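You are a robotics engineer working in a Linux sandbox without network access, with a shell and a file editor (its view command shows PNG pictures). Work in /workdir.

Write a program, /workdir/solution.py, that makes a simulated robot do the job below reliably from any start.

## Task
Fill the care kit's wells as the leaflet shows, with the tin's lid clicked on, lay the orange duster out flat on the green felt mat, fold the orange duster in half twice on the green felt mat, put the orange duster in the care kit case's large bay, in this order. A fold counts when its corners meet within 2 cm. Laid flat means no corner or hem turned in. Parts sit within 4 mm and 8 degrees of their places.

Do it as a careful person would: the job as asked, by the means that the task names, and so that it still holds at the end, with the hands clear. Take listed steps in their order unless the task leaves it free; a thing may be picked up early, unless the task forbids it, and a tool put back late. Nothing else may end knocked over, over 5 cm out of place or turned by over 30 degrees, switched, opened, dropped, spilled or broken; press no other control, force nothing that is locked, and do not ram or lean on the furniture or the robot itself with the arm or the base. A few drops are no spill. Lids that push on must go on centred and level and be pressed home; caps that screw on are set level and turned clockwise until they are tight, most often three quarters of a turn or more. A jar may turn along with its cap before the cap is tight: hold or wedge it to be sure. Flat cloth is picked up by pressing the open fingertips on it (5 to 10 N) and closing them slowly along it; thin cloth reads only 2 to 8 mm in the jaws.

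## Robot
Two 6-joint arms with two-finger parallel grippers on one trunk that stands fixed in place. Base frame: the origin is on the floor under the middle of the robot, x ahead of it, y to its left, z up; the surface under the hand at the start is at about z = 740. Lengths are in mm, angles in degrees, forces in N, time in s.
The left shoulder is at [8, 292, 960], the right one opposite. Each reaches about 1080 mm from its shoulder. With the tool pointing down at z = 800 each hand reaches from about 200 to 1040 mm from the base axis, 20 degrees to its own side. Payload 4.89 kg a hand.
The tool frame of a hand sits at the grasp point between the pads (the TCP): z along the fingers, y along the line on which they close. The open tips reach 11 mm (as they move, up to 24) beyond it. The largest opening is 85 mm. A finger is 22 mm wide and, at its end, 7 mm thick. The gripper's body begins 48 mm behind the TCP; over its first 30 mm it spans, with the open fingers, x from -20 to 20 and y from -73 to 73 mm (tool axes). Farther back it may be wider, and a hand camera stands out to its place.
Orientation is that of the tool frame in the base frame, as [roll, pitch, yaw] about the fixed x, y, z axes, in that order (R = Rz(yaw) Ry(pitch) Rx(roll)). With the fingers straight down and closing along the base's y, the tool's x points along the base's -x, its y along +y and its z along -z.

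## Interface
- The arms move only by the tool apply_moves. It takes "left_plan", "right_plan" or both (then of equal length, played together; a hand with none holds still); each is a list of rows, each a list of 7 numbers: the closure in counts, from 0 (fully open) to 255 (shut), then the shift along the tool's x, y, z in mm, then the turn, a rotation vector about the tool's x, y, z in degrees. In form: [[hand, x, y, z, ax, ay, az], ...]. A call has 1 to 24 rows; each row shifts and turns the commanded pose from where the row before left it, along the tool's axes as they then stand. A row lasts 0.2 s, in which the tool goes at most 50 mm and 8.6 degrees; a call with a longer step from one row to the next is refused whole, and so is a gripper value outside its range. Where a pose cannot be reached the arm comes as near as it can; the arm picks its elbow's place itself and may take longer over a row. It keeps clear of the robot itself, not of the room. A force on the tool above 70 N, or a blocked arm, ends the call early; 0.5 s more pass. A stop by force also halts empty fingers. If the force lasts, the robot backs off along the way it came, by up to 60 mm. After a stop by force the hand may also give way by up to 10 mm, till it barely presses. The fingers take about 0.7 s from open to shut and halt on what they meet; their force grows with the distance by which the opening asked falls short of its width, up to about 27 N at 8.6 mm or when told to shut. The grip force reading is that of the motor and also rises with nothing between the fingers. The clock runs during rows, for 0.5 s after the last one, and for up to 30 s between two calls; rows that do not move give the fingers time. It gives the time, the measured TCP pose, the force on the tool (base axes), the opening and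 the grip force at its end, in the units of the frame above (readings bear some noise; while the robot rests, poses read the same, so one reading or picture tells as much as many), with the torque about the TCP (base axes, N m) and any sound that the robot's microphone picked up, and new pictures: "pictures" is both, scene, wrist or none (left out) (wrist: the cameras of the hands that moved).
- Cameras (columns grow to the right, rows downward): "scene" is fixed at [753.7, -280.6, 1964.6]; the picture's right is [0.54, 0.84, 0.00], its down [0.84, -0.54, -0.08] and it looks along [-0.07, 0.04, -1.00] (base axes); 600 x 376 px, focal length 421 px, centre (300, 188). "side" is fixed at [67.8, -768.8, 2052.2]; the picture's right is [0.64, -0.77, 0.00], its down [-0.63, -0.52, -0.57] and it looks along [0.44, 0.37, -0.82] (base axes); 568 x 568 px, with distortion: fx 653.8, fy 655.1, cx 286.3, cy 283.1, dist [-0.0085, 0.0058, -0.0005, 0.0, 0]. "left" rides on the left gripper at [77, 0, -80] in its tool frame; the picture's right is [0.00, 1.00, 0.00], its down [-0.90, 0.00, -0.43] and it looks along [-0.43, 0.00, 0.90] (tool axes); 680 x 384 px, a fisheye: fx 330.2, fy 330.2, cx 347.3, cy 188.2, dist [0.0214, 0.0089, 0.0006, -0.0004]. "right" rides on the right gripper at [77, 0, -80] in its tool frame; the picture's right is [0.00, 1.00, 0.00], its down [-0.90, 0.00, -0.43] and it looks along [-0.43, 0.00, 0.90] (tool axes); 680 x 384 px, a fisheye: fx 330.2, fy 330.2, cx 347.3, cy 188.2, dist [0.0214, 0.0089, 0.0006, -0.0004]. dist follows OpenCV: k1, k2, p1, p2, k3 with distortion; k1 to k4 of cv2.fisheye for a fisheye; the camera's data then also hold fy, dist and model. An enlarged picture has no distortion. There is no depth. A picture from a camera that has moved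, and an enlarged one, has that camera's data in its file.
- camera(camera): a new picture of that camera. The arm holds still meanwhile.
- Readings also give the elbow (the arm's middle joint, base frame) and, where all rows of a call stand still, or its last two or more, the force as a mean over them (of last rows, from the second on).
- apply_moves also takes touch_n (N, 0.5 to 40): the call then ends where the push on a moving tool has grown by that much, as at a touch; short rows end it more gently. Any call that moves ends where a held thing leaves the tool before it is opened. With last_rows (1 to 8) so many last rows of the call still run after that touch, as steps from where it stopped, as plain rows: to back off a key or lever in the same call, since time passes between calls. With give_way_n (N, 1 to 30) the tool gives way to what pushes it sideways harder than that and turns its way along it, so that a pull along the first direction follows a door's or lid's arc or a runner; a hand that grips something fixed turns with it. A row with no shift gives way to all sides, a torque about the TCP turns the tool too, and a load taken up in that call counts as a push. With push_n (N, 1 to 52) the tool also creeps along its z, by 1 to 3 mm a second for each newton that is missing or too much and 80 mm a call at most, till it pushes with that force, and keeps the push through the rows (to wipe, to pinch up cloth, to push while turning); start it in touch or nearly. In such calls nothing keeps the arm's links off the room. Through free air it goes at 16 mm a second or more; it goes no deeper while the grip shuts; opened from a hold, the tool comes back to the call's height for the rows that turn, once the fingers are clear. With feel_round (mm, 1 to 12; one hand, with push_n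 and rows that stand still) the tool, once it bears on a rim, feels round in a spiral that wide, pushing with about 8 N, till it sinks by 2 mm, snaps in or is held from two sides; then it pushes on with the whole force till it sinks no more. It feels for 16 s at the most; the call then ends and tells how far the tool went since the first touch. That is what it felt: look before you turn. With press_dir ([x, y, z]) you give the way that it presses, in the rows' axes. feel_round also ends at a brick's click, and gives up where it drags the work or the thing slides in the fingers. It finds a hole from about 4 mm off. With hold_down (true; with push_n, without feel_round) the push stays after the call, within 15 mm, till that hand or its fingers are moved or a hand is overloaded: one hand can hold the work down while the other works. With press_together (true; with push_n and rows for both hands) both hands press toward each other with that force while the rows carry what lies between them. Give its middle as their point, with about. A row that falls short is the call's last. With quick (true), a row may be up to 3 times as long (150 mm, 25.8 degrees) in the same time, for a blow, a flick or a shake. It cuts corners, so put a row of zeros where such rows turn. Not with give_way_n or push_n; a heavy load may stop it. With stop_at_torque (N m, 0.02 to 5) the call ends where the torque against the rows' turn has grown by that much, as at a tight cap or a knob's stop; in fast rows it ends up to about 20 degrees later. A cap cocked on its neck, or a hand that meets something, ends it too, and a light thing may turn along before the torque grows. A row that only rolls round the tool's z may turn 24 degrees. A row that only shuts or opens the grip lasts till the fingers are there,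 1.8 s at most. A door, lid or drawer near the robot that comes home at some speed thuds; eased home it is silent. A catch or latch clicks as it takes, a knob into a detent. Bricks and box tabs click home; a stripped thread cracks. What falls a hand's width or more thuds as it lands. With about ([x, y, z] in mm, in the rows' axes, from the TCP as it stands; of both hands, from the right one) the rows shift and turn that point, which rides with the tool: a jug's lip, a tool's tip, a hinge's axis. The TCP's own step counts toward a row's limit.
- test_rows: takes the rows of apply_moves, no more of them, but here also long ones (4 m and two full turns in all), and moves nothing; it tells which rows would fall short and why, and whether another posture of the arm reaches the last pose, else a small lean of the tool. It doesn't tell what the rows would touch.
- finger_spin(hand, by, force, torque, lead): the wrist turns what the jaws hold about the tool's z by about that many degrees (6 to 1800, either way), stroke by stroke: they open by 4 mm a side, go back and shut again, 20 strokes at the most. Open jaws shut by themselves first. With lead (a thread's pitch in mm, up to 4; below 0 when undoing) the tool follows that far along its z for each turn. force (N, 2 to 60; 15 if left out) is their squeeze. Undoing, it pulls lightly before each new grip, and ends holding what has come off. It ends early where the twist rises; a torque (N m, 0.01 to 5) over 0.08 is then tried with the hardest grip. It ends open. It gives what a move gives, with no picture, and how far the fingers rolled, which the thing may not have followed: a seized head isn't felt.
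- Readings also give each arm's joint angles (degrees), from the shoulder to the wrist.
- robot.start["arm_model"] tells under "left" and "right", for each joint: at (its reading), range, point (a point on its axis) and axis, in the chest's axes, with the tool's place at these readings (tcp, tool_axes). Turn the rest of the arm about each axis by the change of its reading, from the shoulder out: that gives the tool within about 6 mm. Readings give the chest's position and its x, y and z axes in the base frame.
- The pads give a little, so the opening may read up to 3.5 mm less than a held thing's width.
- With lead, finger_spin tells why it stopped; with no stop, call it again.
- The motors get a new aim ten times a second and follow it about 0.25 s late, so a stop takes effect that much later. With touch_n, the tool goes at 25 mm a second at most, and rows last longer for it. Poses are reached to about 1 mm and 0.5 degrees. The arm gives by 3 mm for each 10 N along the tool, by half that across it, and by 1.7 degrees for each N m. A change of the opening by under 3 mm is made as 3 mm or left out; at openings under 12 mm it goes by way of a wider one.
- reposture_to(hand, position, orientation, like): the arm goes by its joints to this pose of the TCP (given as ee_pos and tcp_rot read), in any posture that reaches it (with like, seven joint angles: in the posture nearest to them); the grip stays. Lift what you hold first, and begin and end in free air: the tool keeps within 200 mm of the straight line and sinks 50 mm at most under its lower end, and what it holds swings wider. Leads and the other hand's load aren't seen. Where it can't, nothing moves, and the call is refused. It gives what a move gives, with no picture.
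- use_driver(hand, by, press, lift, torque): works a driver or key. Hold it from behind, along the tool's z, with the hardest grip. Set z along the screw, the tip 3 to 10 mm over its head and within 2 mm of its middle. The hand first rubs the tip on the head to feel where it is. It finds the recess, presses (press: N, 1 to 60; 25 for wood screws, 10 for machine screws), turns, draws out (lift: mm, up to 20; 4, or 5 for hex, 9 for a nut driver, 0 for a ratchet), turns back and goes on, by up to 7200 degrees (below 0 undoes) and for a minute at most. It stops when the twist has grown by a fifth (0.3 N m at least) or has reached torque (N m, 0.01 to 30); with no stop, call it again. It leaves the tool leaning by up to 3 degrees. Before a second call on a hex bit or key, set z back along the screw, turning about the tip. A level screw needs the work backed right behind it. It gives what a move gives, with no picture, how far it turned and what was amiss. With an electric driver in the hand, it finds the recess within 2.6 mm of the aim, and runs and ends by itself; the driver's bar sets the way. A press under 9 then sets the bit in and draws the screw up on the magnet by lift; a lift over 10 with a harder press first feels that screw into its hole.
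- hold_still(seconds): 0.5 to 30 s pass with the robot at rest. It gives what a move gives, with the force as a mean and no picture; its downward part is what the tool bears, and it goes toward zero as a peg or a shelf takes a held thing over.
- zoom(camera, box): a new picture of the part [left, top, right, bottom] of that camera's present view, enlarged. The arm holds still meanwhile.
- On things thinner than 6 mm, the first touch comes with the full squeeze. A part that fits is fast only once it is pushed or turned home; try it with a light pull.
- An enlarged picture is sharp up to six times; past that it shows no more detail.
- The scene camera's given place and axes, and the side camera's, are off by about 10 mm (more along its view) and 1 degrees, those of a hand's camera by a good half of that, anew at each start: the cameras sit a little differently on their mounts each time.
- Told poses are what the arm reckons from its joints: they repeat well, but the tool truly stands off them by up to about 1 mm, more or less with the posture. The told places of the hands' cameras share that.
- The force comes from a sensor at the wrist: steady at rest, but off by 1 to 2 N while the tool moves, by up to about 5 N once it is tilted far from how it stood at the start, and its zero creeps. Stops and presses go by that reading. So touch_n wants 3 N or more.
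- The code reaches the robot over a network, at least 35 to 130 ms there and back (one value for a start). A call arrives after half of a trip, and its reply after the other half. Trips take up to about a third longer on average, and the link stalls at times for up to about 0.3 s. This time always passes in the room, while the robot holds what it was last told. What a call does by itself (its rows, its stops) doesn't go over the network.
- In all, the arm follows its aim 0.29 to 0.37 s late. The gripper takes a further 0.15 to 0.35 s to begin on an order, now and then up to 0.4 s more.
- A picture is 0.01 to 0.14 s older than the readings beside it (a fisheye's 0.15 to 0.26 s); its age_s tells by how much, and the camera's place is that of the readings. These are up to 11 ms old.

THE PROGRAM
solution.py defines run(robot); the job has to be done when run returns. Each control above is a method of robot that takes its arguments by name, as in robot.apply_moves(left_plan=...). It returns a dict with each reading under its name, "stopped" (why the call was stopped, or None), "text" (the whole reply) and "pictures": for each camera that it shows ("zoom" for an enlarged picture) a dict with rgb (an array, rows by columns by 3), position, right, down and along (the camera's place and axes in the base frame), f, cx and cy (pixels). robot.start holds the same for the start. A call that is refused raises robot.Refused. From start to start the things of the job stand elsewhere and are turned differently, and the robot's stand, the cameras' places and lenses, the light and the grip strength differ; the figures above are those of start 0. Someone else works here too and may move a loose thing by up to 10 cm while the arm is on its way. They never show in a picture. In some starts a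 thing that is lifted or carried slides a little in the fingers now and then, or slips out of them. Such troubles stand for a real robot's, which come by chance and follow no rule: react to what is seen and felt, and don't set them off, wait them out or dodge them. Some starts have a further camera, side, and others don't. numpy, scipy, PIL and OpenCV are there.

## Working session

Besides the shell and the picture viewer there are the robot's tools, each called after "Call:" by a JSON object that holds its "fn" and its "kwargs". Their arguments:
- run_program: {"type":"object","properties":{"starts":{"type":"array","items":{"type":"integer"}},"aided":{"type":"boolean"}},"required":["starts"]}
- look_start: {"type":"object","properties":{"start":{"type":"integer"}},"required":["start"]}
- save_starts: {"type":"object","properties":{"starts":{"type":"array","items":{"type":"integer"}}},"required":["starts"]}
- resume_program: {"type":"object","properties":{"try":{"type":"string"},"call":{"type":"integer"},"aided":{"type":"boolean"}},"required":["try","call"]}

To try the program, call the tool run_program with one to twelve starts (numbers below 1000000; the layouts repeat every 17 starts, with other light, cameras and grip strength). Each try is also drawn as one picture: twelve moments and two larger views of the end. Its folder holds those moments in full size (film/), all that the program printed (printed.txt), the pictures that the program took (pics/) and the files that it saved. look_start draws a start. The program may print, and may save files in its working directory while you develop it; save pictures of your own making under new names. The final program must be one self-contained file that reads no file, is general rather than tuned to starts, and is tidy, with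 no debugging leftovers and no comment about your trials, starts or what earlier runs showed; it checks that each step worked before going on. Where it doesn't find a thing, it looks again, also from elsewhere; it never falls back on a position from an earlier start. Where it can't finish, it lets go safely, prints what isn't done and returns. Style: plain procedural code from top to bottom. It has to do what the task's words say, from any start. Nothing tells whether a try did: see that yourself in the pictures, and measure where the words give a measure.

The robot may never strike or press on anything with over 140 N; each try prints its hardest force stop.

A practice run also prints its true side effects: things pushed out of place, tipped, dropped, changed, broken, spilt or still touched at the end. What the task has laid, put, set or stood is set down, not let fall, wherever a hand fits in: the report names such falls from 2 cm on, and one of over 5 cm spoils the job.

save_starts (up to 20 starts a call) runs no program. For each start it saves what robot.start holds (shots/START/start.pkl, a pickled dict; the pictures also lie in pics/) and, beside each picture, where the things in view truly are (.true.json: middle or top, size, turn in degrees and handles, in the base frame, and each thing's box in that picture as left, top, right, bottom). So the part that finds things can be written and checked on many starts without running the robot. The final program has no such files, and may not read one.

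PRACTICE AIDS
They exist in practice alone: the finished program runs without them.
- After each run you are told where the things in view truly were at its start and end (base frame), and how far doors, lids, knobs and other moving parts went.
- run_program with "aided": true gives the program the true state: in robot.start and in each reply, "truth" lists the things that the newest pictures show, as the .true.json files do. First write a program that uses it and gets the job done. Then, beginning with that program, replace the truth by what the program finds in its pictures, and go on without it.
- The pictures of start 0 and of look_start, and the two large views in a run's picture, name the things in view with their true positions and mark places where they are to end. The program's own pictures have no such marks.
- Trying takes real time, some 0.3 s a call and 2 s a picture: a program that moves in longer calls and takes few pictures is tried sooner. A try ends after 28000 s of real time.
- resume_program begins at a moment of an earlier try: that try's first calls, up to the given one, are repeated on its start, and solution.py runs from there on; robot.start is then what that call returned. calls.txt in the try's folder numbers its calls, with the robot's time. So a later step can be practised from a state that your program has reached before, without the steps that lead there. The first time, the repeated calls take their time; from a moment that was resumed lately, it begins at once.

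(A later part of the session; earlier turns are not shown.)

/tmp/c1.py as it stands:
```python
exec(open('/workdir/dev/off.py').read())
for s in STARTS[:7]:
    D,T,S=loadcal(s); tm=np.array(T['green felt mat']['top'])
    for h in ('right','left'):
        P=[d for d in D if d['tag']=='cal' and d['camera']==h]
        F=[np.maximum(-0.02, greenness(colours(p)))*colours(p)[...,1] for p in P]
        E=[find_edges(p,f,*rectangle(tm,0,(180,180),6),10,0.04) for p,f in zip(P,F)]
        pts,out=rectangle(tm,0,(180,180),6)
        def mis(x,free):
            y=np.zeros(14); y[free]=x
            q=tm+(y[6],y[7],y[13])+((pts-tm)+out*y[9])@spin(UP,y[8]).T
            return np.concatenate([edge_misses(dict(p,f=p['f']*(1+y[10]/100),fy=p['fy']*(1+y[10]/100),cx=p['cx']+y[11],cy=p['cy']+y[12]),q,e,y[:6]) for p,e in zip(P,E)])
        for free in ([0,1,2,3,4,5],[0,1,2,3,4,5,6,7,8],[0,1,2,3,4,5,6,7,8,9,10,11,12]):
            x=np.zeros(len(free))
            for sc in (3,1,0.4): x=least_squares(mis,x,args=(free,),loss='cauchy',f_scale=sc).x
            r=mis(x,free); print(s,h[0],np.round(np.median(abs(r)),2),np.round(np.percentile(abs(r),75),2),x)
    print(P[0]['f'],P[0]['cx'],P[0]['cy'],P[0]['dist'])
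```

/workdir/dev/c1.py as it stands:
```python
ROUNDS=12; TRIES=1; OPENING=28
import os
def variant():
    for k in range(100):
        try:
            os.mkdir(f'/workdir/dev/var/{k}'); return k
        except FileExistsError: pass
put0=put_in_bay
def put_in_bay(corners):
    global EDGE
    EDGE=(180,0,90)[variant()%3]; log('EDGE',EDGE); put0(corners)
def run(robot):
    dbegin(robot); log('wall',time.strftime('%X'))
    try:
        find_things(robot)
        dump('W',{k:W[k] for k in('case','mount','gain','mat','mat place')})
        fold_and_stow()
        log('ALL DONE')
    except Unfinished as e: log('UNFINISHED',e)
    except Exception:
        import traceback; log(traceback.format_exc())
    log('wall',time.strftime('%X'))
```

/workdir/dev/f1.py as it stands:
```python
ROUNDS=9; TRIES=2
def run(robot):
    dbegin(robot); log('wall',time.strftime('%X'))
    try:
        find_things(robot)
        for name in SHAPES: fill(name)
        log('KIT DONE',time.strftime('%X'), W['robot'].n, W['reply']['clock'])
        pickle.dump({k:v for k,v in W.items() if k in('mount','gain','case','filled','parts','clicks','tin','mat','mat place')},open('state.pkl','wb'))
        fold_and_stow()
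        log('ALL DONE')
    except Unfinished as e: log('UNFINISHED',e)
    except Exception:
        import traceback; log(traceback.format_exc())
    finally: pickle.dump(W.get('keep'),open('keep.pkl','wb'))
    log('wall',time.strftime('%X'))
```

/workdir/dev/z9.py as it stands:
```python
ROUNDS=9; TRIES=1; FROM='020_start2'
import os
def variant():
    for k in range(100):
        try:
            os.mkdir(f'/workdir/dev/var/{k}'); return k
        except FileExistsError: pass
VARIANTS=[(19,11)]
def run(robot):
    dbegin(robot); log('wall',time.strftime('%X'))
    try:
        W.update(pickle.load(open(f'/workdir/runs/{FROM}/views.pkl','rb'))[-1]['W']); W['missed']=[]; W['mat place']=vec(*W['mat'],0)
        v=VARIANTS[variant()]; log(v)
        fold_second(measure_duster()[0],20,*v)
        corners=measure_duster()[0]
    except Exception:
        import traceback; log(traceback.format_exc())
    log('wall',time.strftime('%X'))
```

Call:
{"fn": "run_program", "kwargs": {"starts": [10,27,5,22,16,33,6,15,3,0,13,1], "aided": true}}

```text
start 10: the program ran to its end; ended at 302 s after 154 calls; force stops 0; side effects: none; picture: runs/048_start10/film.png
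truly, at the start (base frame, mm): care kit case middle [774.0, -441.0, 754.0], turned -133.0 degrees; beeswax tin middle [638.0, 117.0, 755.0], turned -140.0 degrees; buffing brush middle [638.0, 256.0, 755.0], turned -159.0 degrees; leather oil bottle middle [751.0, 167.0, 778.0], turned -119.0 degrees; leather dye bottle middle [588.0, 321.0, 774.0], turned 49.0 degrees; wool dauber middle [782.0, 95.0, 766.0], turned 107.0 degrees; edge slicker middle [774.0, 376.0, 754.0], turned 168.0 degrees; suede eraser middle [781.0, 250.0, 757.0], turned -100.0 degrees; beeswax tin lid middle [663.0, 368.0, 744.0], turned 63.0 degrees; orange duster middle [706.0, -17.0, 761.0], its own corners [[618.0, 4.0, 760.0], [690.0, -18.0, 743.0], [696.0, -79.0, 743.0], [722.0, 78.0, 741.0]], 25% lying open; green felt mat top [770.0, -130.0, 742.0], turned -90.0 degrees; care kit case's large bay top [831.0, -494.0, 747.0], turned -133.0 degrees
truly, at the end (base frame, mm): care kit case middle [774.0, -441.0, 754.0], turned -133.0 degrees; beeswax tin middle [638.0, 117.0, 755.0], turned -140.0 degrees; buffing brush middle [638.0, 256.0, 755.0], turned -159.0 degrees; leather oil bottle middle [751.0, 167.0, 778.0], turned -119.0 degrees; leather dye bottle middle [588.0, 321.0, 774.0], turned 49.0 degrees; wool dauber middle [782.0, 95.0, 766.0], turned 107.0 degrees; edge slicker middle [774.0, 376.0, 754.0], turned 168.0 degrees; suede eraser middle [781.0, 250.0, 757.0], turned -100.0 degrees; beeswax tin lid middle [663.0, 368.0, 744.0], turned 63.0 degrees; orange duster middle [718.0, -68.0, 750.0], its own corners [[825.0, -26.0, 743.0], [793.0, 33.0, 747.0], [760.0, -166.0, 748.0], [752.0, -171.0, 744.0]], 34% lying open; green felt mat top [770.0, -130.0, 742.0],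 turned -90.0 degrees; care kit case's large bay top [831.0, -494.0, 747.0], turned -133.0 degrees

start 27: the program ran to its end; ended at 281 s after 146 calls; force stops 0; side effects: none; picture: runs/048_start27/film.png
truly, at the start (base frame, mm): care kit case middle [774.0, -441.0, 754.0], turned -133.0 degrees; beeswax tin middle [638.0, 117.0, 755.0], turned -140.0 degrees; buffing brush middle [638.0, 256.0, 755.0], turned -159.0 degrees; leather oil bottle middle [751.0, 167.0, 778.0], turned -119.0 degrees; leather dye bottle middle [588.0, 321.0, 774.0], turned 49.0 degrees; wool dauber middle [782.0, 95.0, 766.0], turned 107.0 degrees; edge slicker middle [774.0, 376.0, 754.0], turned 168.0 degrees; suede eraser middle [781.0, 250.0, 757.0], turned -100.0 degrees; beeswax tin lid middle [663.0, 368.0, 744.0], turned 63.0 degrees; orange duster middle [706.0, -17.0, 761.0], its own corners [[618.0, 4.0, 760.0], [690.0, -18.0, 743.0], [696.0, -79.0, 743.0], [722.0, 78.0, 741.0]], 25% lying open; green felt mat top [770.0, -130.0, 742.0], turned -90.0 degrees; care kit case's large bay top [831.0, -494.0, 747.0], turned -133.0 degrees; kit leaflet middle [956.0, 290.0, 873.0], turned -90.0 degrees
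truly, at the end (base frame, mm): care kit case middle [774.0, -441.0, 754.0], turned -133.0 degrees; beeswax tin middle [638.0, 117.0, 755.0], turned -140.0 degrees; buffing brush middle [638.0, 256.0, 755.0], turned -159.0 degrees; leather oil bottle middle [751.0, 167.0, 778.0], turned -119.0 degrees; leather dye bottle middle [588.0, 321.0, 774.0], turned 49.0 degrees; wool dauber middle [782.0, 95.0, 766.0], turned 107.0 degrees; edge slicker middle [774.0, 376.0, 754.0], turned 168.0 degrees; suede eraser middle [781.0, 250.0, 757.0], turned -100.0 degrees; beeswax tin lid middle [663.0, 368.0, 744.0], turned 63.0 degrees; orange duster middle [699.0, -107.0, 747.0], its own corners [[742.0, -185.0, 743.0], [772.0, -159.0, 743.0], [764.0, -175.0, 743.0], [740.0, -189.0, 743.0]], 27% lying open; green felt mat top [770.0, -130.0, 742.0], turned -90.0 degrees; care kit case's large bay top [831.0, -494.0, 747.0], turned -133.0 degrees

start 5: the program ran to its end; ended at 345 s after 178 calls; force stops 0; side effects: none; picture: runs/048_start5/film.png
truly, at the start (base frame, mm): care kit case middle [744.0, -432.0, 754.0], turned 19.0 degrees; beeswax tin middle [772.0, 137.0, 755.0], turned 94.0 degrees; buffing brush middle [687.0, 210.0, 755.0], turned 113.0 degrees; leather oil bottle middle [591.0, 199.0, 778.0], turned -74.0 degrees; leather dye bottle middle [591.0, 264.0, 774.0], turned 108.0 degrees; wool dauber middle [571.0, 109.0, 766.0], turned -55.0 degrees; edge slicker middle [732.0, 395.0, 754.0], turned -39.0 degrees; suede eraser middle [651.0, 390.0, 757.0], turned -154.0 degrees; beeswax tin lid middle [675.0, 305.0, 744.0], turned 31.0 degrees; orange duster middle [658.0, 90.0, 761.0], its own corners [[591.0, 152.0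, 751.0], [649.0, 93.0, 743.0], [612.0, 53.0, 764.0], [707.0, 175.0, 741.0]], 25% lying open; green felt mat top [770.0, -80.0, 742.0], turned -90.0 degrees; care kit case's large bay top [718.0, -359.0, 748.0], turned 19.0 degrees; kit leaflet middle [949.0, 342.0, 873.0], turned -89.0 degrees
truly, at the end (base frame, mm): care kit case middle [744.0, -432.0, 754.0], turned 19.0 degrees; beeswax tin middle [772.0, 137.0, 755.0], turned 94.0 degrees; buffing brush middle [687.0, 210.0, 755.0], turned 113.0 degrees; leather oil bottle middle [591.0, 199.0, 778.0], turned -74.0 degrees; leather dye bottle middle [591.0, 264.0, 774.0], turned 108.0 degrees; wool dauber middle [591.0, 109.0, 754.0], turned 153.0 degrees; edge slicker middle [732.0, 395.0, 754.0], turned -39.0 degrees; suede eraser middle [651.0, 390.0, 757.0], turned -154.0 degrees; beeswax tin lid middle [675.0, 305.0, 744.0], turned 31.0 degrees; orange duster middle [700.0, -51.0, 746.0], its own corners [[753.0, -124.0, 755.0], [769.0, -114.0, 743.0], [768.0, -115.0, 743.0], [758.0, -114.0, 743.0]], 27% lying open; green felt mat top [770.0, -80.0, 742.0], turned -90.0 degrees; care kit case's large bay top [718.0, -359.0, 748.0], turned 19.0 degrees

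start 22: the program ran to its end; ended at 559 s after 274 calls; force stops 0; side effects: none; picture: runs/048_start22/film.png
truly, at the start (base frame, mm): care kit case middle [744.0, -432.0, 754.0], turned 19.0 degrees; beeswax tin middle [772.0, 137.0, 755.0], turned 94.0 degrees; buffing brush middle [687.0, 210.0, 755.0], turned 113.0 degrees; leather oil bottle middle [591.0, 199.0, 778.0], turned -74.0 degrees; leather dye bottle middle [591.0, 264.0, 774.0], turned 108.0 degrees; wool dauber middle [571.0, 109.0, 766.0], turned -55.0 degrees; edge slicker middle [732.0, 395.0, 754.0], turned -39.0 degrees; suede eraser middle [651.0, 390.0, 757.0], turned -154.0 degrees; beeswax tin lid middle [675.0, 305.0, 744.0], turned 31.0 degrees; orange duster middle [658.0, 90.0, 761.0], its own corners [[591.0, 152.0, 751.0], [649.0, 93.0, 743.0], [612.0, 53.0, 764.0], [707.0, 175.0, 741.0]], 25% lying open; green felt mat top [770.0, -80.0, 742.0], turned -90.0 degrees; care kit case's large bay top [718.0, -359.0, 748.0], turned 19.0 degrees; kit leaflet middle [949.0, 342.0, 873.0], turned -89.0 degrees
truly, at the end (base frame, mm): care kit case middle [744.0, -432.0, 754.0], turned 19.0 degrees; beeswax tin middle [772.0, 137.0, 755.0], turned 94.0 degrees; buffing brush middle [687.0, 210.0, 755.0], turned 113.0 degrees; leather oil bottle middle [591.0, 199.0, 778.0], turned -74.0 degrees; leather dye bottle middle [591.0, 264.0, 774.0], turned 108.0 degrees; wool dauber middle [570.0, 108.0, 766.0], turned -59.0 degrees; edge slicker middle [732.0, 395.0, 754.0], turned -39.0 degrees; suede eraser middle [651.0, 390.0, 757.0], turned -154.0 degrees; beeswax tin lid middle [675.0, 305.0, 744.0], turned 31.0 degrees; orange duster middle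 [713.0, -60.0, 753.0], its own corners [[643.0, -49.0, 746.0], [765.0, -46.0, 751.0], [842.0, 12.0, 743.0], [596.0, -54.0, 746.0]], 32% lying open; green felt mat top [770.0, -80.0, 742.0], turned -90.0 degrees; care kit case's large bay top [718.0, -359.0, 748.0], turned 19.0 degrees; kit leaflet middle [949.0, 342.0, 873.0], turned -89.0 degrees

start 16: the program ran to its end; ended at 402 s after 202 calls; force stops 0; side effects: none; picture: runs/048_start16/film.png
truly, at the start (base frame, mm): care kit case middle [715.0, -436.0, 754.0], turned -79.0 degrees; beeswax tin middle [549.0, 55.0, 755.0], turned 4.0 degrees; buffing brush middle [745.0, 121.0, 755.0], turned 77.0 degrees; leather oil bottle middle [682.0, 360.0, 778.0], turned 82.0 degrees; leather dye bottle middle [552.0, 231.0, 774.0], turned 37.0 degrees; wool dauber middle [649.0, 291.0, 766.0], turned -104.0 degrees; edge slicker middle [679.0, 217.0, 754.0], turned -165.0 degrees; suede eraser middle [580.0, 288.0, 757.0], turned 73.0 degrees; beeswax tin lid middle [675.0, 134.0, 744.0], turned -95.0 degrees; orange duster middle [620.0, -73.0, 761.0], its own corners [[534.0, -46.0, 756.0], [600.0, -82.0, 743.0], [592.0, -131.0, 743.0], [677.0, 17.0, 741.0]], 25% lying open; green felt mat top [720.0, -180.0, 742.0], turned -90.0 degrees; care kit case's large bay top [791.0, -421.0, 747.0], turned -79.0 degrees; kit leaflet middle [909.0, 240.0, 873.0], turned -90.0 degrees
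truly, at the end (base frame, mm): care kit case middle [715.0, -436.0, 754.0], turned -79.0 degrees; beeswax tin middle [549.0, 55.0, 755.0], turned 4.0 degrees; buffing brush middle [745.0, 121.0, 755.0], turned 77.0 degrees; leather oil bottle middle [682.0, 360.0, 778.0], turned 82.0 degrees; leather dye bottle middle [552.0, 231.0, 774.0], turned 37.0 degrees; wool dauber middle [649.0, 291.0, 766.0], turned -104.0 degrees; edge slicker middle [679.0, 217.0, 754.0], turned -165.0 degrees; suede eraser middle [580.0, 288.0, 757.0], turned 73.0 degrees; beeswax tin lid middle [675.0, 134.0, 744.0], turned -95.0 degrees; orange duster middle [653.0, -150.0, 751.0], its own corners [[702.0, -229.0, 745.0], [731.0, -196.0, 743.0], [713.0, -203.0, 747.0], [712.0, -211.0, 746.0]], 27% lying open; green felt mat top [720.0, -180.0, 742.0], turned -90.0 degrees; care kit case's large bay top [791.0, -421.0, 747.0], turned -79.0 degrees

start 33: the program ran to its end; ended at 321 s after 169 calls; force stops 0; side effects: none; picture: runs/048_start33/film.png
truly, at the start (base frame, mm): care kit case middle [714.0, -436.0, 754.0], turned -80.0 degrees; beeswax tin middle [549.0, 54.0, 755.0], turned 4.0 degrees; buffing brush middle [745.0, 121.0, 755.0], turned 77.0 degrees; leather oil bottle middle [682.0, 359.0, 778.0], turned 82.0 degrees; leather dye bottle middle [552.0, 230.0, 774.0], turned 37.0 degrees; wool dauber middle [649.0, 290.0, 766.0], turned -104.0 degrees; edge slicker middle [679.0, 217.0, 754.0], turned -165.0 degrees; suede eraser middle [580.0, 288.0, 757.0], turned 73.0 degrees; beeswax tin lid middle [675.0, 133.0, 744.0], turned -95.0 degrees; orange duster middle [620.0, -73.0, 761.0], its own corners [[534.0, -46.0, 756.0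], [600.0, -82.0, 743.0], [592.0, -131.0, 743.0], [677.0, 17.0, 741.0]], 25% lying open; green felt mat top [720.0, -180.0, 742.0], turned -90.0 degrees; care kit case's large bay top [791.0, -422.0, 747.0], turned -80.0 degrees; kit leaflet middle [909.0, 240.0, 873.0], turned -90.0 degrees
truly, at the end (base frame, mm): care kit case middle [714.0, -436.0, 754.0], turned -80.0 degrees; beeswax tin middle [549.0, 54.0, 755.0], turned 4.0 degrees; buffing brush middle [745.0, 121.0, 755.0], turned 77.0 degrees; leather oil bottle middle [682.0, 359.0, 778.0], turned 82.0 degrees; leather dye bottle middle [552.0, 230.0, 774.0], turned 37.0 degrees; wool dauber middle [649.0, 290.0, 766.0], turned -104.0 degrees; edge slicker middle [679.0, 217.0, 754.0], turned -165.0 degrees; suede eraser middle [580.0, 288.0, 757.0], turned 73.0 degrees; beeswax tin lid middle [675.0, 133.0, 744.0], turned -95.0 degrees; orange duster middle [660.0, -137.0, 750.0], its own corners [[709.0, -212.0, 743.0], [696.0, -221.0, 749.0], [756.0, -135.0, 750.0], [704.0, -130.0, 742.0]], 29% lying open; green felt mat top [720.0, -180.0, 742.0], turned -90.0 degrees; care kit case's large bay top [791.0, -422.0, 747.0], turned -80.0 degrees

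start 6: the program ran to its end; ended at 320 s after 164 calls; force stops 0; side effects: none; picture: runs/048_start6/film.png
truly, at the start (base frame, mm): care kit case middle [666.0, -409.0, 753.0], turned 151.0 degrees; beeswax tin middle [493.0, 214.0, 755.0], turned -152.0 degrees; buffing brush middle [574.0, 486.0, 755.0], turned -136.0 degrees; leather oil bottle middle [526.0, 390.0, 778.0], turned 140.0 degrees; leather dye bottle middle [719.0, 200.0, 774.0], turned -83.0 degrees; wool dauber middle [680.0, 492.0, 766.0], turned 30.0 degrees; edge slicker middle [624.0, 395.0, 754.0], turned 4.0 degrees; suede eraser middle [689.0, 282.0, 757.0], turned 60.0 degrees; beeswax tin lid middle [616.0, 201.0, 744.0], turned 155.0 degrees; orange duster middle [554.0, 57.0, 760.0], its own corners [[465.0, 90.0, 750.0], [535.0, 50.0, 743.0], [570.0, -26.0, 755.0], [595.0, 135.0, 743.0]], 28% lying open; green felt mat top [670.0, -30.0, 742.0], turned -90.0 degrees; care kit case's large bay top [629.0, -478.0, 746.0], turned 151.0 degrees; kit leaflet middle [857.0, 382.0, 873.0], turned -90.0 degrees
truly, at the end (base frame, mm): care kit case middle [666.0, -409.0, 753.0], turned 151.0 degrees; beeswax tin middle [493.0, 214.0, 755.0], turned -152.0 degrees; buffing brush middle [574.0, 486.0, 755.0], turned -136.0 degrees; leather oil bottle middle [526.0, 390.0, 778.0], turned 140.0 degrees; leather dye bottle middle [719.0, 200.0, 774.0], turned -83.0 degrees; wool dauber middle [680.0, 492.0, 766.0], turned 30.0 degrees; edge slicker middle [624.0, 395.0, 754.0], turned 4.0 degrees; suede eraser middle [689.0, 282.0, 757.0], turned 60.0 degrees; beeswax tin lid middle [616.0, 201.0, 744.0], turned 155.0 degrees; orange duster middle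 [608.0, 8.0, 748.0], its own corners [[671.0, -62.0, 743.0], [655.0, -69.0, 743.0], [694.0, -16.0, 743.0], [694.0, -8.0, 749.0]], 27% lying open; green felt mat top [670.0, -30.0, 742.0], turned -90.0 degrees; care kit case's large bay top [629.0, -478.0, 746.0], turned 151.0 degrees

start 15: the program ran to its end; ended at 334 s after 174 calls; force stops 0; side effects: none; picture: runs/048_start15/film.png
truly, at the start (base frame, mm): care kit case middle [698.0, -498.0, 753.0], turned 117.0 degrees; beeswax tin middle [508.0, 172.0, 755.0], turned -174.0 degrees; buffing brush middle [660.0, 405.0, 755.0], turned 83.0 degrees; leather oil bottle middle [520.0, 404.0, 778.0], turned -174.0 degrees; leather dye bottle middle [614.0, 195.0, 774.0], turned 48.0 degrees; wool dauber middle [530.0, 262.0, 766.0], turned 85.0 degrees; edge slicker middle [603.0, 313.0, 754.0], turned 149.0 degrees; suede eraser middle [699.0, 251.0, 757.0], turned -108.0 degrees; beeswax tin lid middle [516.0, 339.0, 744.0], turned 100.0 degrees; orange duster middle [606.0, 31.0, 761.0], its own corners [[530.0, 92.0, 761.0], [591.0, 42.0, 745.0], [572.0, -38.0, 747.0], [675.0, 114.0, 745.0]], 29% lying open; green felt mat top [670.0, -80.0, 742.0], turned -90.0 degrees; care kit case's large bay top [628.0, -534.0, 746.0], turned 117.0 degrees; kit leaflet middle [859.0, 340.0, 873.0], turned -90.0 degrees
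truly, at the end (base frame, mm): care kit case middle [698.0, -498.0, 753.0], turned 117.0 degrees; beeswax tin middle [508.0, 172.0, 755.0], turned -174.0 degrees; buffing brush middle [660.0, 405.0, 755.0], turned 83.0 degrees; leather oil bottle middle [520.0, 404.0, 778.0], turned -174.0 degrees; leather dye bottle middle [614.0, 195.0, 774.0], turned 48.0 degrees; wool dauber middle [530.0, 262.0, 766.0], turned 85.0 degrees; edge slicker middle [603.0, 313.0, 754.0], turned 149.0 degrees; suede eraser middle [699.0, 251.0, 757.0], turned -108.0 degrees; beeswax tin lid middle [516.0, 339.0, 744.0], turned 100.0 degrees; orange duster middle [599.0, -54.0, 749.0], its own corners [[652.0, -95.0, 742.0], [666.0, -109.0, 750.0], [656.0, -132.0, 751.0], [648.0, -129.0, 753.0]], 26% lying open; green felt mat top [670.0, -80.0, 742.0], turned -90.0 degrees; care kit case's large bay top [628.0, -534.0, 746.0], turned 117.0 degrees

start 3: the program ran to its end; ended at 295 s after 146 calls; force stops 0; side effects: none; picture: runs/048_start3/film.png
truly, at the start (base frame, mm): care kit case middle [646.0, -544.0, 754.0], turned 16.0 degrees; beeswax tin middle [658.0, 13.0, 755.0], turned -8.0 degrees; buffing brush middle [577.0, 24.0, 755.0], turned 91.0 degrees; leather oil bottle middle [771.0, -34.0, 779.0], turned -157.0 degrees; leather dye bottle middle [634.0, 81.0, 774.0], turned -137.0 degrees; wool dauber middle [722.0, 191.0, 766.0], turned -114.0 degrees; edge slicker middle [613.0, 166.0, 754.0], turned -76.0 degrees; suede eraser middle [765.0, 95.0, 757.0], turned 144.0 degrees; beeswax tin lid middle [546.0, 164.0, 744.0], turned 87.0 degrees; orange duster middle [558.0, -110.0, 758.0], its own corners [[488.0, -125.0, 733.0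], [541.0, -124.0, 745.0], [661.0, -198.0, 743.0], [548.0, -18.0, 741.0]], 33% lying open; green felt mat top [720.0, -230.0, 742.0], turned -90.0 degrees; care kit case's large bay top [625.0, -469.0, 748.0], turned 16.0 degrees; kit leaflet middle [909.0, 190.0, 873.0], turned -90.0 degrees
truly, at the end (base frame, mm): care kit case middle [646.0, -544.0, 754.0], turned 16.0 degrees; beeswax tin middle [658.0, 13.0, 755.0], turned -8.0 degrees; buffing brush middle [577.0, 24.0, 755.0], turned 91.0 degrees; leather oil bottle middle [804.0, -30.0, 775.0], turned -149.0 degrees; leather dye bottle middle [634.0, 81.0, 774.0], turned -137.0 degrees; wool dauber middle [722.0, 191.0, 766.0], turned -114.0 degrees; edge slicker middle [613.0, 166.0, 754.0], turned -76.0 degrees; suede eraser middle [765.0, 95.0, 757.0], turned 144.0 degrees; beeswax tin lid middle [546.0, 164.0, 744.0], turned 87.0 degrees; orange duster middle [657.0, -180.0, 746.0], its own corners [[748.0, -195.0, 743.0], [741.0, -204.0, 761.0], [718.0, -256.0, 743.0], [718.0, -245.0, 743.0]], 30% lying open; green felt mat top [720.0, -230.0, 742.0], turned -90.0 degrees; care kit case's large bay top [625.0, -469.0, 748.0], turned 16.0 degrees

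start 0: the program ran to its end; ended at 280 s after 146 calls; force stops 0; side effects: none; picture: runs/048_start0/film.png
truly, at the start (base frame, mm): care kit case middle [669.0, -566.0, 753.0], turned -158.0 degrees; beeswax tin middle [591.0, 77.0, 755.0], turned -142.0 degrees; buffing brush middle [717.0, 266.0, 755.0], turned 78.0 degrees; leather oil bottle middle [770.0, 163.0, 778.0], turned 174.0 degrees; leather dye bottle middle [726.0, 36.0, 774.0], turned 170.0 degrees; wool dauber middle [523.0, 41.0, 766.0], turned -99.0 degrees; edge slicker middle [587.0, 217.0, 754.0], turned 8.0 degrees; suede eraser middle [699.0, 134.0, 757.0], turned -40.0 degrees; beeswax tin lid middle [600.0, 359.0, 744.0], turned -20.0 degrees; orange duster middle [583.0, -67.0, 758.0], its own corners [[502.0, 25.0, 749.0], [565.0, -72.0, 744.0], [556.0, -124.0, 743.0], [638.0, 12.0, 742.0]], 27% lying open; green felt mat top [720.0, -180.0, 742.0], turned -90.0 degrees; care kit case's large bay top [698.0, -639.0, 746.0], turned -158.0 degrees; kit leaflet middle [909.0, 240.0, 873.0], turned -90.0 degrees
truly, at the end (base frame, mm): care kit case middle [669.0, -566.0, 753.0], turned -158.0 degrees; beeswax tin middle [591.0, 77.0, 755.0], turned -142.0 degrees; buffing brush middle [717.0, 266.0, 755.0], turned 78.0 degrees; leather oil bottle middle [770.0, 163.0, 778.0], turned 174.0 degrees; leather dye bottle middle [726.0, 36.0, 774.0], turned 170.0 degrees; wool dauber middle [523.0, 41.0, 766.0], turned -99.0 degrees; edge slicker middle [587.0, 217.0, 754.0], turned 8.0 degrees; suede eraser middle [699.0, 134.0, 757.0], turned -40.0 degrees; beeswax tin lid middle [600.0, 359.0, 744.0], turned -20.0 degrees; orange duster middle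 [649.0, -155.0, 748.0], its own corners [[704.0, -221.0, 743.0], [736.0, -194.0, 743.0], [705.0, -229.0, 743.0], [695.0, -233.0, 745.0]], 27% lying open; green felt mat top [720.0, -180.0, 742.0], turned -90.0 degrees; care kit case's large bay top [698.0, -639.0, 746.0], turned -158.0 degrees

start 13: the program ran to its end; ended at 399 s after 180 calls; force stops 0; side effects: none; picture: runs/048_start13/film.png
truly, at the start (base frame, mm): care kit case middle [843.0, -383.0, 754.0], turned 20.0 degrees; beeswax tin middle [727.0, 279.0, 755.0], turned 151.0 degrees; buffing brush middle [857.0, 396.0, 755.0], turned 149.0 degrees; leather oil bottle middle [690.0, 203.0, 778.0], turned -13.0 degrees; leather dye bottle middle [815.0, 241.0, 774.0], turned 90.0 degrees; wool dauber middle [790.0, 185.0, 766.0], turned -78.0 degrees; edge slicker middle [906.0, 493.0, 754.0], turned -60.0 degrees; suede eraser middle [814.0, 291.0, 757.0], turned 92.0 degrees; beeswax tin lid middle [898.0, 227.0, 744.0], turned 34.0 degrees; orange duster middle [783.0, 46.0, 762.0], its own corners [[700.0, 33.0, 757.0], [771.0, 43.0, 743.0], [772.0, -19.0, 752.0], [765.0, 151.0, 743.0]], 27% lying open; green felt mat top [870.0, -30.0, 742.0], turned -90.0 degrees; care kit case's large bay top [815.0, -309.0, 748.0], turned 20.0 degrees
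truly, at the end (base frame, mm): care kit case middle [843.0, -383.0, 754.0], turned 20.0 degrees; beeswax tin middle [727.0, 279.0, 755.0], turned 151.0 degrees; buffing brush middle [857.0, 396.0, 755.0], turned 149.0 degrees; leather oil bottle middle [690.0, 203.0, 778.0], turned -13.0 degrees; leather dye bottle middle [815.0, 241.0, 774.0], turned 90.0 degrees; wool dauber middle [790.0, 185.0, 766.0], turned -78.0 degrees; edge slicker middle [906.0, 493.0, 754.0], turned -60.0 degrees; suede eraser middle [814.0, 291.0, 757.0], turned 92.0 degrees; beeswax tin lid middle [898.0, 227.0, 744.0], turned 34.0 degrees; orange duster middle [791.0, 3.0, 745.0], its own corners [[830.0, -138.0, 744.0], [828.0, -140.0, 754.0], [888.0, 121.0, 743.0], [861.0, 136.0, 744.0]], 51% lying open; green felt mat top [870.0, -30.0, 742.0], turned -90.0 degrees; care kit case's large bay top [815.0, -309.0, 748.0], turned 20.0 degrees

start 1: the program ran to its end; ended at 577 s after 308 calls; force stops 7, the hardest at 70 N; side effects: none; picture: runs/048_start1/film.png
truly, at the start (base frame, mm): care kit case middle [504.0, -375.0, 753.0], turned -80.0 degrees; beeswax tin middle [352.0, 307.0, 755.0], turned 73.0 degrees; buffing brush middle [552.0, 398.0, 755.0], turned 89.0 degrees; leather oil bottle middle [423.0, 470.0, 778.0], turned 130.0 degrees; leather dye bottle middle [456.0, 396.0, 774.0], turned 175.0 degrees; wool dauber middle [551.0, 510.0, 766.0], turned 27.0 degrees; edge slicker middle [428.0, 300.0, 754.0], turned -105.0 degrees; suede eraser middle [517.0, 286.0, 757.0], turned -114.0 degrees; beeswax tin lid middle [389.0, 397.0, 744.0], turned -103.0 degrees; orange duster middle [450.0, 80.0, 762.0], its own corners [[369.0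, 92.0, 751.0], [445.0, 73.0, 742.0], [427.0, 10.0, 743.0], [480.0, 162.0, 743.0]], 22% lying open; green felt mat top [520.0, 20.0, 742.0], turned -90.0 degrees; care kit case's large bay top [581.0, -361.0, 746.0], turned -80.0 degrees; kit leaflet middle [709.0, 440.0, 873.0], turned -90.0 degrees
truly, at the end (base frame, mm): care kit case middle [504.0, -375.0, 753.0], turned -80.0 degrees; beeswax tin middle [352.0, 307.0, 755.0], turned 73.0 degrees; buffing brush middle [552.0, 398.0, 755.0], turned 89.0 degrees; leather oil bottle middle [423.0, 470.0, 778.0], turned 130.0 degrees; leather dye bottle middle [456.0, 396.0, 774.0], turned 175.0 degrees; wool dauber middle [551.0, 510.0, 766.0], turned 27.0 degrees; edge slicker middle [428.0, 300.0, 754.0], turned -105.0 degrees; suede eraser middle [517.0, 286.0, 757.0], turned -114.0 degrees; beeswax tin lid middle [389.0, 397.0, 744.0], turned -103.0 degrees; orange duster middle [365.0, 49.0, 730.0], its own corners [[294.0, -101.0, 680.0], [503.0, -68.0, 748.0], [474.0, 205.0, 743.0], [288.0, 167.0, 645.0]], 75% lying open; green felt mat top [520.0, 20.0, 742.0], turned -90.0 degrees; care kit case's large bay top [581.0, -361.0, 746.0], turned -80.0 degrees
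```

```bash
cd /workdir; ls; ls dev; wc -l dev/p*.py dev/dbg.py dev/c1.py dev/f1.py dev/z9.py; ls runs | tail -30
```

```text
__pycache__
dev
pics
runs
shots
solution.py
start0
__pycache__
basic.py
brief
build.sh
c1.py
cal11.pkl
cal12.pkl
cal13.pkl
cal14.pkl
cal17.pkl
cal2.pkl
cal24.pkl
cal3.pkl
cal4.pkl
cal5.pkl
cal8.pkl
cal9.pkl
dbg.py
f1.py
last
lg
mock.py
mont.py
off.py
old
p1_motion.py
p2_camera.py
p3_mat.py
p4_parts.py
p5_kit.py
p6_cloth.py
p7_flat.py
p8_fold.py
p9_main.py
redo.py
rows.py
var
x1.py
x10.py
x11.py
x2.py
x3.py
x4.py
x5.py
x6.py
x7.py
x8.py
x9.py
xc.py
y1.py
y2.py
y3.py
y4.py
y5.py
y6.py
y7.py
y8.py
y9.py
z1.py
z2.py
z3.py
z4.py
z5.py
z6.py
z7.py
z8.py
z9.py
  214 dev/p1_motion.py
  119 dev/p2_camera.py
  155 dev/p3_mat.py
  213 dev/p4_parts.py
  500 dev/p5_kit.py
  156 dev/p6_cloth.py
  317 dev/p7_flat.py
  158 dev/p8_fold.py
   14 dev/p9_main.py
   90 dev/dbg.py
   22 dev/c1.py
   15 dev/f1.py
   18 dev/z9.py
 1991 total
040_start2
041_start2
042_start2
043_start2
044_start2
045_start2
046_start2
047_start0
047_start1
047_start10
047_start13
047_start15
047_start16
047_start2
047_start3
047_start5
047_start6
047_start7
048_start0
048_start1
048_start10
048_start13
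048_start15
048_start16
048_start22
048_start27
048_start3
048_start33
048_start5
048_start6
```

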